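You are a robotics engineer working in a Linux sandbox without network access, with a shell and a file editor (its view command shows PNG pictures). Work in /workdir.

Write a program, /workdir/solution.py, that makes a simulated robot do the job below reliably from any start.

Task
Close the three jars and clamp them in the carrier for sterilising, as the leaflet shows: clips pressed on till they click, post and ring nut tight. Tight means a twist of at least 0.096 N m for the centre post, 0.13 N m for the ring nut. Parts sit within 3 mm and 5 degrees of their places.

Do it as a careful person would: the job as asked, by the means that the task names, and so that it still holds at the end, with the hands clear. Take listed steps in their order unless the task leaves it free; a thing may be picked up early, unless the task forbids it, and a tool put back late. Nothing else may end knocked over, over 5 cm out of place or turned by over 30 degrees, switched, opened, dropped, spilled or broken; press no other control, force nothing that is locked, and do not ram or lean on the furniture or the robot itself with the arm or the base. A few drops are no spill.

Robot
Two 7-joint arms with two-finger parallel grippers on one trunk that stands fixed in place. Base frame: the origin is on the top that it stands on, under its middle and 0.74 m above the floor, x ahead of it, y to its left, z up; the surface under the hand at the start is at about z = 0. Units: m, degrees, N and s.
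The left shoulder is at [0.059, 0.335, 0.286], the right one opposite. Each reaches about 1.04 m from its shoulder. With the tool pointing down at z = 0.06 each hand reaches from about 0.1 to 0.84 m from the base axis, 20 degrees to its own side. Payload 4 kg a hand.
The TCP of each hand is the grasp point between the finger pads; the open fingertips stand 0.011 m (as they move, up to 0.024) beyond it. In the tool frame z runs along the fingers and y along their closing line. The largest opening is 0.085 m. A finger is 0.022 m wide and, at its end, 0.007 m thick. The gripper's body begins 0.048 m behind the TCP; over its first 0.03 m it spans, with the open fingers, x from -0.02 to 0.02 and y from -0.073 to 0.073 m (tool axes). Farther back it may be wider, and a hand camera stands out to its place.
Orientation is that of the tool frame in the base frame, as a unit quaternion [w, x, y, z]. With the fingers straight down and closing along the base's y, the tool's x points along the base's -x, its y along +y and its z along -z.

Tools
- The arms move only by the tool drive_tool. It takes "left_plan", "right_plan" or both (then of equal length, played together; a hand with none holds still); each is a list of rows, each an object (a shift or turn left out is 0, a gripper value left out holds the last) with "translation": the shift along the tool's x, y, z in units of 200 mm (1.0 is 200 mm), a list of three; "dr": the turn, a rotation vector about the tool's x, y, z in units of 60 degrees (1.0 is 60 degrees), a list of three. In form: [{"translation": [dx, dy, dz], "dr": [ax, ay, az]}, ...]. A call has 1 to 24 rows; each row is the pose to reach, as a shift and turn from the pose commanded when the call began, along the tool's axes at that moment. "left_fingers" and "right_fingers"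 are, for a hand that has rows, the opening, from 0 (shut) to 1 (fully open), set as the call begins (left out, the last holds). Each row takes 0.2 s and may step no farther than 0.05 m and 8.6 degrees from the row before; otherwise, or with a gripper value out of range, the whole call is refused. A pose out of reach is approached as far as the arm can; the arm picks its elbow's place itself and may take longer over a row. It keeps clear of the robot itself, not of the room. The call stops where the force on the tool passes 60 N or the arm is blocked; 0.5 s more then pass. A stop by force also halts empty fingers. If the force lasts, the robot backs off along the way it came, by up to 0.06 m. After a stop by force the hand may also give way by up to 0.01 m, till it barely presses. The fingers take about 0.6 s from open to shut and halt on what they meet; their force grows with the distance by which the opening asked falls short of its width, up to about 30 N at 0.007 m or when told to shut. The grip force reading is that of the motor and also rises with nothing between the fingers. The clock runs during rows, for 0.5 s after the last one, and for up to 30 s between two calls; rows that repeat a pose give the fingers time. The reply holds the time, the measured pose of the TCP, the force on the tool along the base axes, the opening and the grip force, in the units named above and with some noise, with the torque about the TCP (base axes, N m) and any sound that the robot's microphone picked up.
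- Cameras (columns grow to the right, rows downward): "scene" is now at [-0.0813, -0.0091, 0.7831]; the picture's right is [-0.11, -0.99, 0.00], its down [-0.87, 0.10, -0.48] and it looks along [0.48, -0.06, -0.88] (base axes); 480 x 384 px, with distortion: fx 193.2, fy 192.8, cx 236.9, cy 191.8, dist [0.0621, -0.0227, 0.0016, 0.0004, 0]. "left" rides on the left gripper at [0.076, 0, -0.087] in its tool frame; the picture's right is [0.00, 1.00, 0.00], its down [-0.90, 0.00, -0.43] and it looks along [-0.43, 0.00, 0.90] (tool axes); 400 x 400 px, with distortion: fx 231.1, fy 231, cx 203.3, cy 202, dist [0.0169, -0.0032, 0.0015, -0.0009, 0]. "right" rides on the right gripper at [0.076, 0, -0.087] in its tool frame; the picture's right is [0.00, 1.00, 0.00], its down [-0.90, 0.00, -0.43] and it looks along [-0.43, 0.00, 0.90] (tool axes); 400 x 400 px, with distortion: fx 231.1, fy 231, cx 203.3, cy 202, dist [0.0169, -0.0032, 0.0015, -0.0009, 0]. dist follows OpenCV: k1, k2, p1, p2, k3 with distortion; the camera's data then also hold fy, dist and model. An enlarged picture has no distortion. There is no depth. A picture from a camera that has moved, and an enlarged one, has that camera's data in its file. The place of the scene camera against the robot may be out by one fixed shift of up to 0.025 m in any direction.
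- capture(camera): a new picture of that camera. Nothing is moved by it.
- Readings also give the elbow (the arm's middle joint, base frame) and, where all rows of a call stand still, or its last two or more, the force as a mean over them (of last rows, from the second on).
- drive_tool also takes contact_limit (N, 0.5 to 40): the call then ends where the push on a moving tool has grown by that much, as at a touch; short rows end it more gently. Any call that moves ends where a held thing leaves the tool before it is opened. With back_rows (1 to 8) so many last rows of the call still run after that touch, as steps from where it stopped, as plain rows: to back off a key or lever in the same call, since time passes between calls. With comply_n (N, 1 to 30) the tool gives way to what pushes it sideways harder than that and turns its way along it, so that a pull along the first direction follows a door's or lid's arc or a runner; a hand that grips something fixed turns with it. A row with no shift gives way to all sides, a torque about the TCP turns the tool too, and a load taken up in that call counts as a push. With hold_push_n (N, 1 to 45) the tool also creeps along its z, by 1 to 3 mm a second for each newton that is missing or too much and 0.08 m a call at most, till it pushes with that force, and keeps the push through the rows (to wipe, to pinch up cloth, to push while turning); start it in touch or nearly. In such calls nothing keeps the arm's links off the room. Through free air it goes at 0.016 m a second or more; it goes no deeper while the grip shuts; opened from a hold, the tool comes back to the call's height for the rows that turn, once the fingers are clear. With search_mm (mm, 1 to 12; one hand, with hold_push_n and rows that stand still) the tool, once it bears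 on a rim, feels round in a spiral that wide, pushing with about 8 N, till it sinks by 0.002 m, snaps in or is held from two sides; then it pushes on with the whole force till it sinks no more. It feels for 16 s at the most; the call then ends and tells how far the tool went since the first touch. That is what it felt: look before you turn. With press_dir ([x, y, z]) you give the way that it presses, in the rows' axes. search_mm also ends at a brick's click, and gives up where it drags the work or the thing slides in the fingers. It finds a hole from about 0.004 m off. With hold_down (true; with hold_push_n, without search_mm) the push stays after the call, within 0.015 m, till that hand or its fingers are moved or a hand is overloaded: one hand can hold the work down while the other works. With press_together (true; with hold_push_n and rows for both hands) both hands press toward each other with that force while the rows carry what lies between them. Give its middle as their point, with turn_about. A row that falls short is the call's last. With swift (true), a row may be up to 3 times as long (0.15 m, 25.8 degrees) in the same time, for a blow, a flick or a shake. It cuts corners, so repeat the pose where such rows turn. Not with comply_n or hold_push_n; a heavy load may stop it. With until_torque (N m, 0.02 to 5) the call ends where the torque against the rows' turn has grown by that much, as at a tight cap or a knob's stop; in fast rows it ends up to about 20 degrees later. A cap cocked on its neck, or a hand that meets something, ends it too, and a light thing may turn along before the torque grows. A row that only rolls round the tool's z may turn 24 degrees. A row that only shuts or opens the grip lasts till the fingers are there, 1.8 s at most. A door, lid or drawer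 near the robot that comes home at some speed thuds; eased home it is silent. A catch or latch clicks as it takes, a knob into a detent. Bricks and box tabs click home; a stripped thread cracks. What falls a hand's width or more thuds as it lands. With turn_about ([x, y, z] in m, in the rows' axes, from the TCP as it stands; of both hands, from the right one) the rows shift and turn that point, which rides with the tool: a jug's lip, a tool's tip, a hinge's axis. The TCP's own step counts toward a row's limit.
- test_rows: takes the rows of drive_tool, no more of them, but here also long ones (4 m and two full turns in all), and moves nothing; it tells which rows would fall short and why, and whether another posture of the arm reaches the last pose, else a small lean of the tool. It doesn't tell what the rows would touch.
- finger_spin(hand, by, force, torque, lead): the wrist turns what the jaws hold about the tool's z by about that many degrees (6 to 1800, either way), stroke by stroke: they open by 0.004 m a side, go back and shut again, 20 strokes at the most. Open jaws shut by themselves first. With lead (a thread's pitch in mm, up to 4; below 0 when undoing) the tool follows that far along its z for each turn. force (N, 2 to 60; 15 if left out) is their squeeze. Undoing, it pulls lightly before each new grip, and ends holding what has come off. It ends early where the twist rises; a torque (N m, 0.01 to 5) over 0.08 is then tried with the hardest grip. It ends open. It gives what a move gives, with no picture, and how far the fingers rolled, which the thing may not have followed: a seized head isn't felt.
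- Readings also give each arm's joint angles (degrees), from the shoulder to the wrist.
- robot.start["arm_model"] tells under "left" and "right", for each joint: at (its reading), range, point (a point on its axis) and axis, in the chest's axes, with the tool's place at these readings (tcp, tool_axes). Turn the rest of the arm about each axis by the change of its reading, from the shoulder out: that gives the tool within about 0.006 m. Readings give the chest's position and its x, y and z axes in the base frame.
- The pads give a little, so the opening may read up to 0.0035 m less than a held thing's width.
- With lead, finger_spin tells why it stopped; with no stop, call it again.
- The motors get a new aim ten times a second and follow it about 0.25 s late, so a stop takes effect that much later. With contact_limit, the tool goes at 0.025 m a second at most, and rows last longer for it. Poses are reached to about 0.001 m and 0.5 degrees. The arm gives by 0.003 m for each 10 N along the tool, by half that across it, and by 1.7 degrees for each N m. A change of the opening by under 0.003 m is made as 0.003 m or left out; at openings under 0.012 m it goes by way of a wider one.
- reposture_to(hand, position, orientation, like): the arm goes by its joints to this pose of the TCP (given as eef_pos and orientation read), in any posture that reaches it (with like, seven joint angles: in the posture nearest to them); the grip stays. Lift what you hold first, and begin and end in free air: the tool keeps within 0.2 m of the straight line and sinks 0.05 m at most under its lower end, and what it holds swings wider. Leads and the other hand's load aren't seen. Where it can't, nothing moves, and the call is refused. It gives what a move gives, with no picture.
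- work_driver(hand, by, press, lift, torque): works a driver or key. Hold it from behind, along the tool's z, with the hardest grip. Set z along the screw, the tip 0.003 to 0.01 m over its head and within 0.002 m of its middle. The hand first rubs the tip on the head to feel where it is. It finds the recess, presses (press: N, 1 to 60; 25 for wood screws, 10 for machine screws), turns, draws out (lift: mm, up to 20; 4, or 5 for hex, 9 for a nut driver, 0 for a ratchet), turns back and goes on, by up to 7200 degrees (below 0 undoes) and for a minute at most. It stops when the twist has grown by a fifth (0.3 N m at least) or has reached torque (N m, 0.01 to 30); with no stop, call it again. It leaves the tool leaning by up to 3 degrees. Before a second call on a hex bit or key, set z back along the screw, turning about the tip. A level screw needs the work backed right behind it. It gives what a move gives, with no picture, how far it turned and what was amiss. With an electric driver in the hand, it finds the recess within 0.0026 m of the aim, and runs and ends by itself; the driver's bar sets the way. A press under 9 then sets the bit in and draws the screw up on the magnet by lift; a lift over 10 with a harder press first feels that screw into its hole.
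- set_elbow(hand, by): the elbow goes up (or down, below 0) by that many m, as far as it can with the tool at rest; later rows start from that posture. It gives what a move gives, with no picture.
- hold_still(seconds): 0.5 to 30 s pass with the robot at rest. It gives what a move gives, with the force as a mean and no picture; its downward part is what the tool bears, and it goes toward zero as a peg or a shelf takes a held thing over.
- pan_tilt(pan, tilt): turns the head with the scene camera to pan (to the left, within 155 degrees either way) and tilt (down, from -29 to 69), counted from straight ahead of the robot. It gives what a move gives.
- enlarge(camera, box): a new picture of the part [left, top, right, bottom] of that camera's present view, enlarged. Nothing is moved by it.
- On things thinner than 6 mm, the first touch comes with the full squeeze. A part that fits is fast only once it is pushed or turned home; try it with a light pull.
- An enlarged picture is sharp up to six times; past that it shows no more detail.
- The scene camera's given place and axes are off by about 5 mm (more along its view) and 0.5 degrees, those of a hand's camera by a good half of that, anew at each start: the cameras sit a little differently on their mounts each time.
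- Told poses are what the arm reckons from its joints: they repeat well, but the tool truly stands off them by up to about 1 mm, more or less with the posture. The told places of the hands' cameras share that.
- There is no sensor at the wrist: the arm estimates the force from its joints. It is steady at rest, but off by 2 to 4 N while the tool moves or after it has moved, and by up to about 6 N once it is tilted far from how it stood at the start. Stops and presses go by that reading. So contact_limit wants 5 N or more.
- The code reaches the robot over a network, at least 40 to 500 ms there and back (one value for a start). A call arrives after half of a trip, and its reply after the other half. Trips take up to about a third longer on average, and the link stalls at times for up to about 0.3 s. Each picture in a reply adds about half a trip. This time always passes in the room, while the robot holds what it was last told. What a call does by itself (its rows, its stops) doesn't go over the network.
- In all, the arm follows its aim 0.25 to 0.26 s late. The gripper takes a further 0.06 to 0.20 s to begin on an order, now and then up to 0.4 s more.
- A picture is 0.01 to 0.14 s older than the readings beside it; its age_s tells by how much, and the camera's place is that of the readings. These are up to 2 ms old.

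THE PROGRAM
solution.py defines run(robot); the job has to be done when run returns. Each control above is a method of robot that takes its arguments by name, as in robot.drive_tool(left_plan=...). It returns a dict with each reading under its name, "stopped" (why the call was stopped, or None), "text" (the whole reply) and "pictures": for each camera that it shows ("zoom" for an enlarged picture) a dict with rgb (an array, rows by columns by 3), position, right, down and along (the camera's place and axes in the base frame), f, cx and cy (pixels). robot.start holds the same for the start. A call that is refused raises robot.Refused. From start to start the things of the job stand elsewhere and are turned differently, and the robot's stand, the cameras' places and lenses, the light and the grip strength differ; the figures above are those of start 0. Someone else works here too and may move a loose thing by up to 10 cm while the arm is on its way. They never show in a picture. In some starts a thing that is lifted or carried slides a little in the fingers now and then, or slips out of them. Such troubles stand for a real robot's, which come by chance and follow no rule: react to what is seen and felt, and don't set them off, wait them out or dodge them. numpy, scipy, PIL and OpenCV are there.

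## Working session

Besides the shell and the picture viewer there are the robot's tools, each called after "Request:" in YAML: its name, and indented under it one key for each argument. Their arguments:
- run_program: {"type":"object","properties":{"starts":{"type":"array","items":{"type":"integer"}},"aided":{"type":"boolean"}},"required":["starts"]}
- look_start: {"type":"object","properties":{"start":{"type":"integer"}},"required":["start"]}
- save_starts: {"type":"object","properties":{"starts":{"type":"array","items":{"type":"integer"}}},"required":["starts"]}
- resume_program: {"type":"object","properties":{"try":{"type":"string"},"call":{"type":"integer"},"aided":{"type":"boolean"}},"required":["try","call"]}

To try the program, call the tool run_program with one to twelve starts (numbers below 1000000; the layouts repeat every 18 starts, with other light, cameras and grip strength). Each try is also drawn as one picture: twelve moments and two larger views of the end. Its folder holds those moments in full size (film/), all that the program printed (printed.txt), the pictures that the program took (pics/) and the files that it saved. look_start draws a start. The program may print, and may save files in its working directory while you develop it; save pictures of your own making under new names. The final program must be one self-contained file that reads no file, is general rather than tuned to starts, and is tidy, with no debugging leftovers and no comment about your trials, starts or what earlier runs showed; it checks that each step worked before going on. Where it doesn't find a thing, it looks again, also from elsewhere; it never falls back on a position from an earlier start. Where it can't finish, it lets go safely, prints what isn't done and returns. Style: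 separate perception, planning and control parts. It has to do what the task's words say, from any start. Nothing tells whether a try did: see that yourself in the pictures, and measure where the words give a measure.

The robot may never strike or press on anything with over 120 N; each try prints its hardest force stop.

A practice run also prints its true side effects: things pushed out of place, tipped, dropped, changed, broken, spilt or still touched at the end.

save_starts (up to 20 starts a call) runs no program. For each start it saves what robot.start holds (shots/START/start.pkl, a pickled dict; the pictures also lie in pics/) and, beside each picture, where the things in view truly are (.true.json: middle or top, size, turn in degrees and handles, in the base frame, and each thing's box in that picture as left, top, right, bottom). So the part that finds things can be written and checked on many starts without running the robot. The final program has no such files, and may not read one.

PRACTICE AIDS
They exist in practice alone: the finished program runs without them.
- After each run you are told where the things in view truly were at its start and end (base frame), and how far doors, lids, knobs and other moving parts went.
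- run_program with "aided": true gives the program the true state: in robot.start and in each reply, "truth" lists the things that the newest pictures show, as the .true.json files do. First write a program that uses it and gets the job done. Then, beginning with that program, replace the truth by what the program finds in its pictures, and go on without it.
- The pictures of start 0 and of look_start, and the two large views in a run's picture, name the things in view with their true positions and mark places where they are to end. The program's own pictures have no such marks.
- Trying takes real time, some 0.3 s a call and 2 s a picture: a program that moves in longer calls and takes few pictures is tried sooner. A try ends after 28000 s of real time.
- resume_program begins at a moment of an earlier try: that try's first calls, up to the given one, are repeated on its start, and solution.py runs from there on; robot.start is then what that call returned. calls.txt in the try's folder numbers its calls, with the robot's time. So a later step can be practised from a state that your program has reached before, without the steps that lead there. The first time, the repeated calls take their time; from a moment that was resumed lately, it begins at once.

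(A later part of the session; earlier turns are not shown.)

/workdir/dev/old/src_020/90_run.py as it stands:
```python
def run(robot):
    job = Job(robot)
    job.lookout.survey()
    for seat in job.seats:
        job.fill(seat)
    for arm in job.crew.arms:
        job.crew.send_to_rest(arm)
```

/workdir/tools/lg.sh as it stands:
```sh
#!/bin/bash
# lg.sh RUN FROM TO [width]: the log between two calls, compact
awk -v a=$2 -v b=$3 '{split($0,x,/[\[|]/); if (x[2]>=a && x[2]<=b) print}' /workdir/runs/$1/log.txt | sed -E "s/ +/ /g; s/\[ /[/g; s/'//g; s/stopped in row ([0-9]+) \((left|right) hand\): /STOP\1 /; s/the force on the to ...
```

```bash
cd /workdir; cat src/80_job.py
```

```text
# ======================================================================================
# Control: the job
# ======================================================================================

POST_TORQUE, NUT_TORQUE = 0.18, 0.3
THREAD_PITCH, POST_THREAD, NUT_THREAD = 1.25 * MM, 5 * MM, 7.5 * MM
SEAL_PUSHES, CLIP_PUSHES = (15, 30), (15, 25, 35, 45)


class Fitter:
    """Fits a part that hangs lined up over its seat, each kind in its own way, and makes sure that it is home."""

    def __init__(self, handler):
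        self.handler, self.lookout = handler, handler.lookout

    def fit(self, move):
        arm, part, seat = move.arm, move.part, move.seat
        goal = self.handler.line_up(move)
        ways = {POST: self.screw_post, JAR: self.slip_on, SEAL: self.roll_seal, LID: self.seat_lid,
                CLIP: self.press_clip, HOLDER: self.slip_on, NUT: self.screw_nut}
        ways[part.kind](arm, goal)
        self.handler.let_go(arm, move.grip.opening)
        part.pose, part.fitted = goal, True
        try:
            if part.kind is SEAL:
                self.press_seal(part)
            if part.kind in (JAR, SEAL, HOLDER):
                self.lookout.check_seat(part)
        except Setback:
            part.fitted, part.lost = False, True
            raise
        seat.part = part

    def slip_on(self, arm, goal):
        self.handler.insert(arm, goal, 3 * MM)

    def roll_seal(self, arm, goal):
        way = way_in(SEAL, goal) @ inverse(arm.load.hold)
        arm.move(way[0], step=5 * MM)
        if arm.drive(polyline(way, step=2.5 * MM, angle=2.5), contact_limit=20)["stopped"]:
            raise Setback("the seal catches on the jar's neck")

    def press_seal(self, seal):
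        """A seal clings to the neck and stays askew, so the fingertips press it down twice, crosswise."""
        for push in SEAL_PUSHES:
            if max(self.handler.press(seal, grips, push) for grips in SEAL_PRESSES) < 2 * MM:
                return
        raise Setback("the seal does not go down")

    def seat_lid(self, arm, goal):
        if self.handler.insert(arm, goal, 5 * MM) > 1.5 * MM and self.handler.lower(arm, goal, 15) > 3 * MM:
            raise Setback("the lid does not come down on its seal")

    def press_clip(self, arm, goal):
        clicks = arm.link.clicks
        self.handler.insert(arm, goal, 6 * MM)
        for push in CLIP_PUSHES:
            if arm.link.clicks == clicks:
                arm.stay(6, hold_push_n=push)
        if arm.link.clicks == clicks:
            raise Setback("the clip does not click")

    def start_thread(self, arm, goal, thread):
        """Sets the load on its stud, with the tool along it."""
        self.handler.insert(arm, goal, thread + 4 * MM)
        load, tool = arm.load, arm.aim
        if pitch(tool) > 1.5 or norm(load.hold[:2, 3]) > 2 * MM:
            arm.stay(1, opening=load.opening + 0.012)
            arm.move(frame(np.r_[load.part.pose[:2, 3], tool[2, 3]], tool[:3, 1], -Z), step=2 * MM, settle=1)
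            arm.load = Load(load.opening, load.part, inverse(arm.tool) @ load.part.pose, load.origin)

    @staticmethod
    def tighten(stroke, thread):
        """Makes strokes, telling each how far there is still to turn, till the twist ends three in a row.

        Returns the angle, and whether that came at the thread's end.
        """
        turned, stops, full = 0, 0, 360 * thread / THREAD_PITCH
        while stops < 3 and turned < full + 720:
            angle, stopped = stroke(0 if stops else full - turned)
            turned += max(angle, 5)
            stops = stops + 1 if stopped and angle < 10 else int(stopped)
        return turned, stops == 3 and turned > full - 540

    def screw_post(self, arm, goal):
        self.start_thread(arm, goal, POST_THREAD)
        turned, tight = self.tighten(lambda _: arm.spin(720, THREAD_PITCH, torque=POST_TORQUE), POST_THREAD)
        if not tight:
            while turned > -360 and not arm.holds(arm.load.opening):
                turned -= max(abs(arm.spin(-720, THREAD_PITCH)[0]), 90)
            arm.close_on(arm.load.opening)
            raise Setback("the post does not screw down")

    @staticmethod
    def turn_nut(arm, axis, angle, step, torque):
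        """Takes a fresh hold of the nut's ring, half a turn back if the wrist needs that, and turns it by up to angle.

        Returns how far it turned, and whether the twist ended that.
        """
        way = np.sign(angle)
        if arm.kinematics.roll_room(arm.posture, way) < 100:
            arm.stay(1, opening=0.05)
            arm.wind(axis, -180 * way, 7.5)
        else:
            arm.stay(1, opening=0.016)
        if not arm.close_on(arm.load.opening):
            raise Setback("the fingers did not close on the nut's ring")
        before, angle = arm.tool, way * np.clip(arm.kinematics.roll_room(arm.posture, way) - 15, 30, abs(angle))
        stopped = arm.wind(axis, angle, step, THREAD_PITCH, until_torque=torque)["stopped"]
        return gap(before, arm.tool)[1], bool(stopped)

    def screw_nut(self, arm, goal):
        """Runs the nut down in long strokes, and does the last half turn slowly, so that its twist is felt in time."""
        def stroke(left):
            if left > 210:
                return self.turn_nut(arm, axis, min(left - 170, 170), 7.1, 1.5 * NUT_TORQUE)
            return self.turn_nut(arm, axis, 54, 2.25, NUT_TORQUE)

        self.start_thread(arm, goal, NUT_THREAD)
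        axis = arm.load.part.pose[:3, 3]
        turned, tight = self.tighten(stroke, NUT_THREAD)
        if not tight:
            while turned > -180:
                turned -= max(self.turn_nut(arm, axis, -170, 7.1, 1.0)[0], 30)
            raise Setback("the nut does not screw down")


class Job:
    """Fills the seats one after the other, and recovers from what goes wrong."""

    MOVES, DEAD_ENDS = 12, 3

    def __init__(self, robot):
        self.link = Link(robot)
        self.crew = Crew(self.link, find_board(self.link))
        self.lookout, self.planner = Lookout(self.crew), Planner(self.crew.space)
        self.handler = Handler(self.crew, self.lookout)
        self.fitter, self.seats = Fitter(self.handler), assembly(self.lookout.carrier)

    def next_move(self, seat):
        """Plans a move; where there is none, the parts in question are marked to be measured anew."""
        self.lookout.find_again(seat.kind)
        try:
            return self.planner.next_move(seat)
        except Unreachable:
            for part in self.crew.space.loose(seat.kind):
                part.lost = True
            raise

    def make(self, move):
        try:
            self.handler.pick(move)
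            if move.seat:
                self.fitter.fit(move)
            else:
                self.handler.set_down(move.arm, move.goals)
        except Setback as setback:
            print(f"Setback: {setback}.")
            self.planner.shun(move)
            self.handler.clear_hand(move.arm)

    def fill(self, seat):
        for _ in range(self.MOVES):
            self.make(persist(self.next_move, seat, tries=self.DEAD_ENDS))
            if seat.part:
                return
        raise Setback(f"the {seat.kind.name} could not be fitted")

    def do(self):
        self.lookout.survey()
        for seat in self.seats:
            self.fill(seat)

    def wind_up(self):
        """Leaves both hands empty and out of the way."""
        for arm in self.crew.arms:
            with contextlib.suppress(Setback):
                self.handler.clear_hand(arm)
                self.crew.send_to_rest(arm)

    def undone(self):
        return [seat.kind.name for seat in self.seats if not seat.part]
```

```bash
cd /workdir; cat src/70_handler.py
```

```text
# ======================================================================================
# Control: picking and placing
# ======================================================================================

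TOUCH = 6.0


class Handler:
    """Takes parts up and sets them down."""

    PROBES = [0 * X] + [radius * MM * heading(angle + 30 * ring) for ring, radius in enumerate((1.1, 2.2))
                        for angle in (0, 180, 60, 240, 120, 300)]

    def __init__(self, crew, lookout):
        self.crew, self.space, self.lookout = crew, crew.space, lookout

    def pick(self, move):
        """Takes the part of a move and lifts it a little."""
        arm, part, grip = self.crew.call_on(move.arm), move.part, move.grip
        arm.set_opening(grip.opening)
        arm.go(*move.way)
        self.lookout.confirm(arm, part)
        try:
            self.close_in(arm, part, grip)
        except Setback:
            self.let_go(arm, grip.opening)
            raise
        self.lookout.measure_hold(arm, part, grip.width)
        arm.move(lifted(arm.aim, 0.025), step=0.008)
        self.check_hold(arm)

    def close_in(self, arm, part, grip):
        tool = part.pose @ grip.approach
        reply = arm.drive(polyline([arm.aim, backed_off(tool, 0.8 * BACK_OFF), tool], step=0.01), contact_limit=8)
        if reply["stopped"] and gap(arm.tool, tool)[0] > 2 * MM:
            self.lookout.doubt(tool[:3, 3])
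            raise Setback(f"the hand met something on its way to the {part.kind.name}")
        arm.true_up(tool)
        if part.kind is SEAL and nearest(self.space.ground, carry(tool, arm.load.corners)).min() < 1.5 * MM:
            arm.move(lifted(tool, -4 * MM), step=1 * MM, contact_limit=TOUCH)
        if not arm.close_on(grip.width):
            part.lost = True
            raise Setback(f"the fingers did not close on the {part.kind.name}")
        part.pose = tool @ inverse(grip.pose)

    @staticmethod
    def feel_hold(arm):
        part = arm.load.part
        part.pose = arm.tool @ arm.load.hold
        if not arm.holds(arm.load.opening):
            raise Setback(f"the {part.kind.name} has slipped out")

    def check_hold(self, arm):
        """Makes sure that the load is still in the fingers, and follows it where it has slid."""
        self.feel_hold(arm)
        self.lookout.follow_hold(arm)

    def carry_to(self, arm, goals, seat=None):
        """Brings the load above the first goal at which it can be set down, and returns that goal."""
        for goal in goals:
            with contextlib.suppress(Unreachable):
                arm.go(*way_down(goal, inverse(arm.load.hold), seat))
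                self.check_hold(arm)
                return goal
        raise Setback(f"there is no free way with the {arm.load.part.kind.name}")

    def lower(self, arm, goal, force=TOUCH):
        """Lowers the load onto a goal till it touches, and returns by how much it stays above."""
        tool = goal @ inverse(arm.load.hold)
        touched = arm.move(lifted(tool, -8 * MM), step=3 * MM, contact_limit=force)["stopped"]
        self.feel_hold(arm)
        height = arm.tool[2, 3] - tool[2, 3]
        if not touched and height < -4 * MM:
            raise Setback(f"the {arm.load.part.kind.name} finds nothing to rest on")
        return height

    @staticmethod
    def let_go(arm, opening):
        if arm.load.part:
            arm.load.part.held = False
        arm.set_opening(opening)
        arm.move(backed_off(arm.aim), step=0.015)

    def set_down(self, arm, goals):
        """Sets the load down, to be looked at again as it has come to rest."""
        part, goal = arm.load.part, self.carry_to(arm, goals)
        if self.lower(arm, goal) > 8 * MM:
            self.lookout.doubt(goal[:3, 3])
        self.let_go(arm, min(arm.load.opening + 0.02, FULL_OPENING))
        part.lost = True

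    def line_up(self, move):
        """Brings the load just over its seat, by pictures of both, and returns the pose in which it is to end."""
        arm, seat = move.arm, move.seat
        self.carry_to(arm, move.goals, seat)
        self.lookout.sight(arm, seat.support())
        goal = seat.nearest_pose(arm.load.part.pose)
        above = lifted(goal, seat.rise + 4 * MM)
        arm.move(above @ inverse(arm.load.hold), step=0.008, settle=1)
        self.check_hold(arm)
        distance, angle = gap(inverse(arm.load.hold), move.grip.pose)
        if distance > 8 * MM or angle > 10:
            raise Setback(f"the {seat.kind.name} has slid too far in the fingers")
        arm.true_up(above @ inverse(arm.load.hold))
        return goal

    def insert(self, arm, goal, slack):
        """Lowers the lined-up load to within slack of a goal, and returns by how much it stays above.

        Where it catches, it is tried a little to each side.
        """
        above = arm.aim
        for offset in self.PROBES:
            if offset.any():
                arm.drive([above, shift(offset) @ above])
            if (height := self.lower(arm, shift(offset) @ goal)) < slack:
                return height
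        raise Setback(f"the {arm.load.part.kind.name} does not go down")

    def press(self, part, grips, force):
        """Bears on a part with the fingertips, set as in one of some grips; returns by how much they stay above."""
        for arm in self.space.arms_for(part.middle()):
            for grip in sorted(grips, key=lambda grip: gap(arm.aim, part.pose @ grip.pose)[1]):
                tool = part.pose @ grip.pose
                with contextlib.suppress(Unreachable):
                    self.crew.call_on(arm).set_opening(grip.width)
                    arm.go(above := lifted(tool, 0.013), tool)
                    arm.true_up(above)
                    arm.stay(7, hold_push_n=force)
                    height = arm.tool[2, 3] - tool[2, 3]
                    self.let_go(arm, grip.width + 4 * MM)
                    return height
        raise Unreachable(f"no hand gets over the {part.kind.name}")

    def clear_hand(self, arm):
        """After a setback: puts what the hand still holds back where it came from, or else down where it is."""
        load = arm.load
        if not load.part:
            return
        if arm.holds(load.opening):
            with contextlib.suppress(Setback):
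                arm.move(lifted(arm.aim, 0.03), step=0.01, contact_limit=20)
                self.check_hold(arm)
                return self.set_down(arm, [load.origin])
        if arm.holds(load.opening):
            arm.move(lifted(arm.aim, -arm.aim[2, 3]), step=0.01, contact_limit=TOUCH)
        load.part.pose, load.part.held, load.part.lost = arm.tool @ load.hold, False, True
        arm.set_opening(min(load.opening + 0.012, FULL_OPENING))
        tools = arm.aim[None]
        if arm.load.lowest(tools)[0] < self.space.clutter() + 0.01 or self.space.hand_room(tools, arm.load)[0] < 0.025:
            arm.move(backed_off(arm.aim), step=0.015, contact_limit=10)
```

```bash
cd /workdir; tools/lg.sh 030_start99 683 697 330; echo; tools/lg.sh 030_start22 963 974 330; cat src/90_run.py
```

```text
[683|1139s] fit held_clip 0.70/226 c0.95 (349.8,-55.9,123.3|y-89.4 t0.3) d [-0. 0. 0.] 0.0 TRUE(350,-57,142|y91 t0 z122-162)
[683|1139s] fit held_clip 0.71/227 c0.91 (349.3,-56.1,123.5|y-89.3 t1.1) d [-0.3 0. 0.2] 0.9 TRUE(350,-57,142|y91 t0 z122-162)
[684|1139s] fit jar 0.58/414 c0.19 (349.0,-56.8,19.1|y-43.5 t0.0) d [0.7 -0.1 0.4] 0.0 TRUE(348,-57,59|y43 t0 z19-99)
[685|1140s] . drive r 3 [349.3 -57.4 163.5] F [1.8, 0.1, 0.1] Mz -0.08 o 0.0179 g 40.8 
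[687|1142s] fit held_clip 0.69/226 c0.89 (349.6,-56.6,111.4|y-89.4 t0.3) d [-0. -0. -0.] 0.0 TRUE(350,-58,130|y91 t0 z110-150)
[687|1142s] fit held_clip 0.71/228 c0.95 (348.9,-56.7,111.4|y-89.0 t1.7) d [-0.2 -0.1 0. ] 1.6 TRUE(350,-58,130|y91 t0 z110-150)
[687|1142s] line_up (349.0,-56.8,81.7|y-89.1 t0.0) cpu 0.8
[688|1145s] . drive r 13 {cl: 6.0} [350.1 -57. 136.3] F [2.2, -2.1, 1.5] Mz 0.02 o 0.0179 g 40.5 [STOP11 touch]
[688|1145s] lower 1.3 mm above cpu 0.0
[689|1146s] . drive r 6 {hold_push_n: 15} [350.6 -56.1 134.3] F [1.3, -4.1, 14.3] Mz 0.1 o 0.0179 g 40.4 
[690|1148s] . drive r 6 {hold_push_n: 25} [350.8 -55.8 134.2] F [-0.5, -6.1, 25.2] Mz 0.1 o 0.0179 g 40.9 
[691|1150s] . drive r 6 {hold_push_n: 35} [351.5 -55.5 133.7] F [-1.8, -6.9, 34.7] Mz 0.08 o 0.0179 g 41.2 
[692|1152s] . drive r 6 {hold_push_n: 45} [351.9 -55. 133.3] F [-3.7, -8.8, 44.3] Mz 0.07 o 0.0179 g 40.7 
[692|1152s] CLEAR HAND <run_path>.Setback: the clip does not click
[693|1153s] . drive r 3 {cl: 20} [349.1 -57.2 141.9] F [1.8, -1.3, -2.9] Mz -0.05 o 0.0179 g 41.1 [heard: snap]
[695|1154s] fit held_clip 0.62/219 c0.64 (349.7,-56.3,89.6|y-89.5 t0.3) d [0. -0. 0.] 0.0 TRUE(350,-57,110|y91 t1 z90-130)
[695|1154s] fit held_clip 0.61/223 c0.82 (349.6,-56.2,92.4|y-89.0 t1.7) d [-0.8 -0. 2.8] 2.0 TRUE(350,-57,110|y91 t1 z90-130)
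[695|1154s] SLID clip [0.7 -0. -2.8] [1.9 0.2 0.5]
[696|1156s] . drive r 5 [354.4 -121.2 157. ] F [1.3, -0.3, -2.3] Mz -0.1 o 0.0179 g 40.5 
[697|1158s] . drive r 5 [359.2 -199.9 157. ] F [0.8, -0.3, -3.3] Mz -0.02 o 0.0179 g 40.9 

[963|2041s] . drive l 13 {cl: 6.0} [385.2 -104.4 157.4] F [-0.4, -1.3, -0.2] Mz 0.1 o 0.0179 g 36.5 [STOP5 touch]
[963|2041s] lower 22.2 mm above cpu 0.0
[964|2042s] . drive l 2 [386.7 -104.6 164.7] F [-0.9, -0.8, -0.8] Mz -0.21 o 0.0179 g 36.8 
[965|2044s] . drive l 13 {cl: 6.0} [386.6 -104.9 157.6] F [0.2, -0.8, 0.6] Mz 0.17 o 0.0179 g 36.8 [STOP4 touch]
[965|2044s] lower 22.4 mm above cpu 0.0
[966|2046s] . drive l 2 [384.5 -104.8 164.2] F [0.6, -1.3, -0.9] Mz -0.05 o 0.0179 g 37.5 
[967|2049s] . drive l 13 {cl: 6.0} [384.9 -104.4 134.7] F [0.3, -1.3, 0.9] Mz 0.14 o 0.0179 g 36.9 [STOP13 touch]
[967|2049s] lower -0.5 mm above cpu 0.0
[968|2051s] . drive l 6 {hold_push_n: 15} [385.4 -104.9 134.6] F [-0.9, 0.2, 15.1] Mz 0.05 o 0.0179 g 36.8 
[969|2053s] . drive l 6 {hold_push_n: 25} [386.2 -105.7 134.5] F [-1.9, 2.3, 24.6] Mz 0.05 o 0.0179 g 36.6 
[970|2056s] . drive l 6 {hold_push_n: 35} [386.8 -106.7 133.8] F [-4.4, 4.1, 35.5] Mz 0.06 o 0.0179 g 36.3 
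[971|2058s] . drive l 6 {hold_push_n: 45} [387.7 -107.7 132.8] F [-5.3, 4.4, 45.0] Mz 0.09 o 0.0179 g 36.4 
[971|2058s] CLEAR HAND <run_path>.Setback: the clip does not click
[972|2060s] . drive l 3 {cl: 20} [384.9 -104.1 135.2] F [-1.5, -1.2, 0.3] Mz -0.1 o 0.0179 g 36.7 
[974|2061s] fit held_clip 0.48/198 c0.51 (385.6,-103.5,82.2|y90.6 t0.9) d [-0.1 0.1 0.1] 0.0 TRUE(385,-104,104|y-89 t1 z83-124)
[974|2061s] fit held_clip 0.68/207 c0.93 (385.0,-103.3,85.0|y90.5 t1.0) d [0. 0.2 2.9] 1.9 TRUE(385,-104,104|y-89 t1 z83-124)
[974|2061s] SLID clip [-0. -0.2 -3. ] [1.9 -0.1 -0.1]
def run(robot):
    try:
        job = Job(robot)
    except Setback as setback:
        print(f"Nothing is done: {setback}.")
        return
    try:
        job.do()
    except Exception as trouble:
        print(f"Giving up: {trouble}.")
    job.wind_up()
    print(f"Not fitted: {', '.join(job.undone())}." if job.undone() else "The jars are closed and clamped.")
```

```bash
cd /workdir; cat src/50_arm.py
```

```text
# ======================================================================================
# Control: one arm
# ======================================================================================

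def read_pose(position, orientation):
    pose = shift(position)
    pose[:3, :3] = Rotation.from_quat(np.roll(orientation, -1)).as_matrix()
    return pose


class Link:
    """The connection to the robot; it keeps the newest readings and counts the clicks that were heard."""

    def __init__(self, robot):
        self.robot, self.readings, self.at_rest, self.clicks = robot, robot.start, True, 0

    def call(self, name, **arguments):
        try:
            reply = getattr(self.robot, name)(**arguments)
        except self.robot.Refused as refusal:
            raise Unreachable(f"{name} was refused: {refusal}") from refusal
        self.clicks += "snap" in reply["text"]
        if "left_eef_pos" in reply:
            self.readings, self.at_rest = reply, name == "hold_still"
        return reply

    def settle(self):
        """Lets the arms come fully to rest, so that the readings stay true."""
        if not self.at_rest:
            self.call("hold_still", seconds=0.5)


class Arm:
    """Moves one arm. aim is the pose last commanded, tool the pose last measured."""

    MAX_ROWS = 24

    def __init__(self, link, side):
        self.link, self.side, self.sign = link, side, 1 if side == "left" else -1
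        start = link.robot.start
        chest = frame(start["chest position"], *start["chest axes"][1:])
        self.kinematics = Kinematics(start["arm_model"][side], chest)
        self.aim = self.tool
        self.load = Load(FULL_OPENING)
        self.camera = Camera(start["pictures"][side], self.tool)
        self.router, self.resting, self.rest_posture = None, False, self.posture

    def reading(self, name):
        return np.array(self.link.readings[f"{self.side}_{name}"])

    @property
    def tool(self):
        return read_pose(self.reading("eef_pos"), self.reading("orientation"))

    @property
    def posture(self):
        return self.reading("joint angles")

    @property
    def opening(self):
        return float(self.reading("opening"))

    def holds(self, width):
        """Whether the fingers press on something of about this width."""
        return -4.5 * MM < self.opening - width < 3 * MM and self.reading("gripper_force") > 8

    def drive(self, poses, opening=None, **options):
        """Runs through poses as rows, till the arm is stopped or falls short, and returns the last reply."""
        for first in range(0, len(poses), self.MAX_ROWS):
            batch = poses[first:first + self.MAX_ROWS]
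            options[f"{self.side}_plan"] = [
                {"translation": (carry(inverse(self.aim), pose[:3, 3]) / 0.2).tolist(),
                 "dr": (turn_vector(self.aim, pose) / 60).tolist()} for pose in batch]
            if opening is not None:
                options[f"{self.side}_fingers"] = float(np.clip(opening / FULL_OPENING, 0, 1))
            reply = self.link.call("drive_tool", **options)
            self.aim = batch[-1]
            distance, angle = gap(self.aim, self.tool)
            if reply["stopped"] or "hold_push_n" in options or distance > 4 * MM or angle > 2:
                self.aim = self.tool
                break
        return reply

    def move(self, pose, step=0.04, settle=0, **options):
        return self.drive(list(line(self.aim, pose, step)) + [pose] * settle, **options)

    def stay(self, rows=2, **options):
        return self.drive([self.aim] * rows, **options)

    def wind(self, point, angle, step, lead=0.0, **options):
        """Turns the tool clockwise round the vertical through a point, by step a row, sinking by lead a turn."""
        angles = np.linspace(0, angle, int(np.ceil(abs(angle) / step)) + 1)[1:]
        poses = [lifted(turned_about(self.aim, point, -Z, turned), -lead * turned / 360) for turned in angles]
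        return self.drive(poses, **options)

    def spin(self, angle, lead, **options):
        """Spins a round thing between the fingers; returns the angle and whether its twist ended that."""
        reply = self.link.call("finger_spin", hand=self.side, by=angle, force=20, lead=np.sign(angle) * lead / MM,
                               **options)
        self.aim = self.tool
        return reply["fingers rolled"], bool(reply["stopped"])

    def swing(self, posture):
        """Goes to a posture by the joints, in stretches short enough to be taken as planned. Tells if it got there."""
        start = self.posture
        count = int(np.abs((posture - start) * [1, 1, 1, 1, 1, 1, 0.25]).max() / 35) + 1
        for between in np.linspace(start, posture, count + 1)[1:]:
            pose = self.kinematics.forward(between[None])[0][0]
            quaternion = np.roll(Rotation.from_matrix(pose[:3, :3]).as_quat(), 1)
            try:
                reply = self.link.call("reposture_to", hand=self.side, position=pose[:3, 3].tolist(),
                                       orientation=quaternion.tolist(), like=between.tolist())
            except Unreachable:
                self.router.refused.append(between)
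                return False
            self.aim = self.tool if reply["stopped"] else pose
            if reply["stopped"]:
                self.router.refused.append(between)
                raise Setback(f"the {self.side} arm was stopped: {reply['stopped']}")
            if np.abs(self.posture - between).max() > 20:
                return False
        return True

    def glide(self, path):
        """Goes along a path of poses, as long as the rest of it stays free. Tells if it got to the end."""
        while len(path):
            path = self.router.paced(path)
            rows = self.router.sure_rows(path)
            if rows and (stopped := self.drive(path[:rows])["stopped"]):
                raise Setback(f"the {self.side} arm was stopped: {stopped}")
            if not rows or gap(self.aim, path[:rows][-1])[0] > 6 * MM:
                return False
            path = path[rows:]
        return True

    def travel(self, plan):
        """Follows the route that plan gives, and asks for a new one where the arm does not move as foreseen."""
        for _ in range(4):
            route = plan()
            if not route:
                break
            if all(self.swing(where) if how == "joints" else self.glide(where) for how, where in route):
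                return
        raise Unreachable(f"there is no free way for the {self.side} arm")

    def go(self, *legs, patience=Router.PATIENCE):
        """Goes to the first pose, in a posture from which the others can be reached in turn."""
        self.travel(lambda: self.router.route(legs, self.load, patience))

    def sidestep(self, pose):
        """Goes straight to a pose nearby if the way is free, and tells if it did."""
        path = line(self.aim, pose)
        return self.router.straight(self.posture, path, self.load) is not None and self.glide(path)

    def true_up(self, pose):
        """Takes out the small error with which the arm has come to rest."""
        self.link.settle()
        distance, angle = gap(pose, self.tool)
        if distance > 0.9 * MM or angle > 0.8:
            self.aim = self.tool
            self.move(pose, settle=1)

    def set_opening(self, opening):
        self.stay(1, opening=opening)
        self.load = Load(opening)

    def close_on(self, width):
        """Closes the fingers on something of this width, and tells whether they hold it."""
        self.stay(1, opening=max(width - 0.015, 0))
        return self.holds(width)

    def shoot(self, target, radius):
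        """A picture of a ball round a point, from where the hand is."""
        self.link.settle()
        reply = self.link.call("enlarge", camera=self.side, box=self.camera.window(self.tool, target, radius))
        return Picture(reply["pictures"]["zoom"], self.camera, self.tool, hand_solids(self.opening))

    def view(self, target, radius, height, **wishes):
        """Brings the camera to a good place for a picture of a ball round a point, and takes it."""
        poses = list(itertools.islice(view_poses(self, target, radius, height, **wishes), 6))
        ways = list(itertools.product((self.router.by_rows, self.router.by_joints), poses))
        self.travel(lambda: next(filter(None, (way([pose], self.load) for way, pose in ways)), None))
        return self.shoot(target, radius)


class Crew:
    """The two arms. One works while the other rests out of its way."""

    RESTS = {"left": shift(0.08, 0.42, 0.33) @ turn(Z, 150) @ DOWN,
             "right": shift(0.17, -0.26, 0.44) @ turn(Z, 180) @ DOWN}
    ROUND_THE_BACK = [(-165, 65, -90, 45, 30, 70, 130), (-165, 50, 25, 40, 0, 25, 100),
                      (-165, -6, 25, 55, 0, 25, 100), (-35, -16, 135, 48, 0, 25, 100)]
    OVER_THE_TOP = [(-10, -80, 100, 25, 0, 40, 100), (-5, -75, 0, 25, 0, 90, 100), (-5, -25, -12, 100, 0, 90, 100)]

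    def __init__(self, link, board):
        self.arms = [Arm(link, side) for side in self.RESTS]
        self.space = Workspace(self.arms, board)
        for arm in self.arms:
            arm.router = Router(arm, self.space)

    def at_work(self):
        return min(self.arms, key=lambda arm: arm.resting)

    def send_to_rest(self, arm):
        if not arm.resting:
            arm.go(self.space.board @ self.RESTS[arm.side], patience=Router.LONG_PATIENCE)
            arm.resting, arm.rest_posture = True, arm.posture

    def call_on(self, arm):
        """Has the other arm make way."""
        for other in self.arms:
            if other is not arm:
                self.send_to_rest(other)
        arm.resting = False
        return arm

    def bring_in(self, arm):
        """Brings an arm from beyond the side wall into the booth; one whose shoulder leans back is half way there."""
        self.call_on(arm)
        for posture in self.ROUND_THE_BACK * bool(arm.posture[1] > 0) + self.OVER_THE_TOP:
            arm.travel(functools.partial(arm.router.into_posture, np.array(posture, float), arm.load))
```

```bash
cd /workdir; for r in runs/030_start*; do echo "== $r"; grep -nE "snap|hold_push_n: (15|25|35|45)\} .* o 0.01[78]|lower .* above" $r/log.txt | grep -B1 -A1 -E "o 0.01[78]" | grep -E "o 0.01[78]|lower" | cut -d: -f2- | cut -c1-150; done 2>&1 | head -170
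```

```text
== runs/030_start100
[626|1202s] lower 1.4 mm above cpu 0.0
[629|1208s]     . drive r 6 {'hold_push_n': 35} [436.   -4.3 133.8] F [-5.0, -4.6, 35.3] Mz -0.16 o 0.018 g 36.1 ['heard: snap']
[657|1263s] lower 1.6 mm above cpu 0.0
[693|1320s] lower 1.3 mm above cpu 0.0
[694|1322s]     . drive r 6 {'hold_push_n': 15} [349.5 -54.6 135.4] F [-0.6, -0.6, 15.3] Mz -0.16 o 0.018 g 35.7 ['heard: snap']
[721|1368s] lower 1.2 mm above cpu 0.0
[759|1427s] lower 2.0 mm above cpu 0.0
[760|1429s]     . drive r 6 {'hold_push_n': 15} [ 433.9 -103.6  136.1] F [-1.0, -0.2, 14.0] Mz -0.05 o 0.018 g 35.4 ['heard: snap']
[791|1473s] lower -0.1 mm above cpu 0.0
== runs/030_start101
[742|1307s] lower 1.4 mm above cpu 0.0
[744|1311s]     . drive r 6 {'hold_push_n': 25} [434.2  -5.8 135.8] F [-4.8, -4.8, 25.3] Mz 0.02 o 0.0181 g 34.6 ['heard: snap']
[770|1377s] lower 0.4 mm above cpu 0.0
[840|1480s] lower 1.3 mm above cpu 0.0
[842|1484s]     . drive r 6 {'hold_push_n': 25} [349.9 -55.2 135.2] F [-2.1, -3.1, 24.0] Mz 0.01 o 0.0181 g 34.4 ['heard: snap']
[867|1542s] lower 0.1 mm above cpu 0.0
[938|1653s] lower 1.5 mm above cpu 0.0
[941|1659s]     . drive r 6 {'hold_push_n': 35} [ 435.4 -103.3  134.2] F [-6.0, -4.0, 33.8] Mz 0.07 o 0.0181 g 35.3 ['heard: snap']
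[972|1700s] lower 0.4 mm above cpu 0.0
== runs/030_start102
[689|1227s] lower 1.1 mm above cpu 0.0
[691|1230s]     . drive r 6 {'hold_push_n': 25} [434.9  -5.6 135.2] F [-4.5, -2.0, 25.3] Mz -0.05 o 0.018 g 33.5 ['heard: snap']
[713|1273s] lower 0.1 mm above cpu 0.0
[778|1371s] lower 1.3 mm above cpu 0.0
[780|1374s]     . drive r 6 {'hold_push_n': 25} [350.4 -55.4 134.9] F [-2.4, -2.6, 20.1] Mz -0.03 o 0.018 g 34.0 ['heard: snap']
[802|1418s] lower 0.0 mm above cpu 0.0
[875|1542s] lower 1.1 mm above cpu 0.0
[877|1546s]     . drive r 6 {'hold_push_n': 25} [ 435.  -104.5  135.2] F [-5.0, -2.9, 25.2] Mz -0.07 o 0.018 g 33.5 ['heard: snap']
[915|1604s] lower 0.0 mm above cpu 0.0
== runs/030_start103
== runs/030_start104
[621|1025s] lower 1.2 mm above cpu 0.0
[623|1028s]     . drive r 6 {'hold_push_n': 25} [433.9  -6.1 135.1] F [-7.2, -4.4, 25.5] Mz 0.01 o 0.018 g 31.0 ['heard: snap']
[646|1064s] lower 1.1 mm above cpu 0.0
[679|1106s] lower 1.3 mm above cpu 0.0
[680|1107s]     . drive r 6 {'hold_push_n': 15} [348.5 -54.8 135.4] F [-3.4, -3.3, 14.1] Mz 0.09 o 0.018 g 30.2 ['heard: snap']
[706|1155s] lower -0.1 mm above cpu 0.0
[782|1274s] lower 1.2 mm above cpu 0.0
[784|1278s]     . drive r 6 {'hold_push_n': 25} [ 434.4 -103.4  135.3] F [-4.2, -3.8, 25.0] Mz 0.15 o 0.018 g 30.8 ['heard: snap']
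[820|1316s] lower -1.0 mm above cpu 0.0
== runs/030_start105
[949|1824s] lower 1.3 mm above cpu 0.0
[951|1827s]     . drive r 6 {'hold_push_n': 25} [384.6  -6.1 135.1] F [-3.6, -4.0, 24.8] Mz -0.04 o 0.0181 g 35.6 ['heard: snap']
[973|1882s] lower -0.0 mm above cpu 0.0
[1060|2034s] lower 1.1 mm above cpu 0.0
[1062|2038s]     . drive r 6 {'hold_push_n': 25} [300.  -54.7 135.7] F [-3.6, -3.5, 25.5] Mz 0.11 o 0.0181 g 35.5 ['heard: snap']
[1095|2107s] lower -0.3 mm above cpu 0.0
[1157|2212s] lower 1.3 mm above cpu 0.0
[1158|2214s]     . drive l 6 {'hold_push_n': 15} [ 383.3 -104.6  134.8] F [-1.2, 6.5, 14.7] Mz 0.15 o 0.0181 g 36.6 ['heard: snap']
[1184|2251s] lower -0.4 mm above cpu 0.0
== runs/030_start107
[826|1488s] lower 1.5 mm above cpu 0.0
[828|1492s]     . drive r 6 {'hold_push_n': 25} [435.   -6.  135.4] F [-3.1, -2.7, 25.4] Mz -0.09 o 0.018 g 42.7 ['heard: snap']
[850|1536s] lower -0.4 mm above cpu 0.0
[922|1650s] lower 1.6 mm above cpu 0.0
[925|1656s]     . drive r 6 {'hold_push_n': 35} [349.8 -53.2 134.4] F [-4.2, -5.6, 34.3] Mz -0.07 o 0.018 g 42.8 ['heard: snap']
[958|1736s] lower 0.3 mm above cpu 0.0
[1022|1839s] lower 1.2 mm above cpu 0.0
[1023|1841s]     . drive l 6 {'hold_push_n': 15} [ 433.2 -104.2  135.3] F [-3.6, 4.7, 13.3] Mz 0.12 o 0.018 g 43.1 ['heard: snap']
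[1052|1878s] lower -0.2 mm above cpu 0.0
== runs/030_start22
[759|1607s] lower 2.1 mm above cpu 0.0
[761|1612s]     . drive r 6 {'hold_push_n': 25} [388.6  -6.9 135.8] F [-4.8, -2.7, 23.7] Mz -0.13 o 0.0179 g 36.3 ['heard: snap']
[783|1668s] lower 1.5 mm above cpu 0.0
[858|1816s] lower 1.3 mm above cpu 0.0
[860|1820s]     . drive r 6 {'hold_push_n': 25} [302.3 -54.6 135.3] F [-1.1, 0.2, 24.6] Mz 0.1 o 0.0179 g 37.2 ['heard: snap']
[890|1895s] lower -3.3 mm above cpu 0.0
== runs/030_start61
== runs/030_start70
[774|1341s] lower 1.5 mm above cpu 0.0
[775|1343s]     . drive r 6 {'hold_push_n': 15} [433.3  -5.9 135.7] F [-4.2, -0.7, 14.7] Mz -0.07 o 0.018 g 40.9 ['heard: snap']
[797|1402s] lower -0.1 mm above cpu 0.0
[876|1517s] lower 1.5 mm above cpu 0.0
[878|1520s]     . drive r 6 {'hold_push_n': 25} [349.6 -54.3 134.6] F [-1.6, -3.1, 25.5] Mz -0.13 o 0.018 g 40.6 ['heard: snap']
[903|1578s] lower -0.1 mm above cpu 0.0
[969|1673s] lower 1.0 mm above cpu 0.0
[971|1677s]     . drive r 6 {'hold_push_n': 25} [ 433.4 -103.2  134.3] F [-5.5, -1.4, 24.4] Mz -0.21 o 0.018 g 40.4 ['heard: snap']
[1001|1713s] lower -0.3 mm above cpu 0.0
== runs/030_start98
[813|1414s] lower 0.7 mm above cpu 0.0
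[814|1416s]     . drive r 6 {'hold_push_n': 15} [434.8  -6.5 134.5] F [-4.0, -2.5, 15.5] Mz -0.09 o 0.0181 g 29.4 ['heard: snap']
[836|1463s] lower -0.1 mm above cpu 0.0
[905|1570s] lower 1.3 mm above cpu 0.0
[907|1574s]     . drive r 6 {'hold_push_n': 25} [349.6 -55.1 135. ] F [-3.3, -3.2, 23.4] Mz -0.05 o 0.0181 g 30.0 ['heard: snap']
[937|1627s] lower 2.4 mm above cpu 0.0
[975|1687s] lower 0.9 mm above cpu 0.0
[977|1691s]     . drive r 6 {'hold_push_n': 25} [ 435.  -103.4  134.9] F [-3.8, -3.2, 24.5] Mz -0.08 o 0.0181 g 29.4 ['heard: snap']
[1003|1723s] lower -1.0 mm above cpu 0.0
== runs/030_start99
[610|1038s] lower 1.3 mm above cpu 0.0
[612|1042s]     . drive r 6 {'hold_push_n': 25} [434.1  -5.9 135.2] F [-5.0, -6.3, 24.4] Mz 0.1 o 0.0179 g 40.8 ['heard: snap']
[640|1081s] lower 1.6 mm above cpu 0.0
[688|1145s] lower 1.3 mm above cpu 0.0
[693|1153s]     . drive r 3 {'contact_limit': 20} [349.1 -57.2 141.9] F [1.8, -1.3, -2.9] Mz -0.05 o 0.0179 g 41.1 ['heard: snap']
[1398|2466s] lower 23.8 mm above cpu 0.0
```

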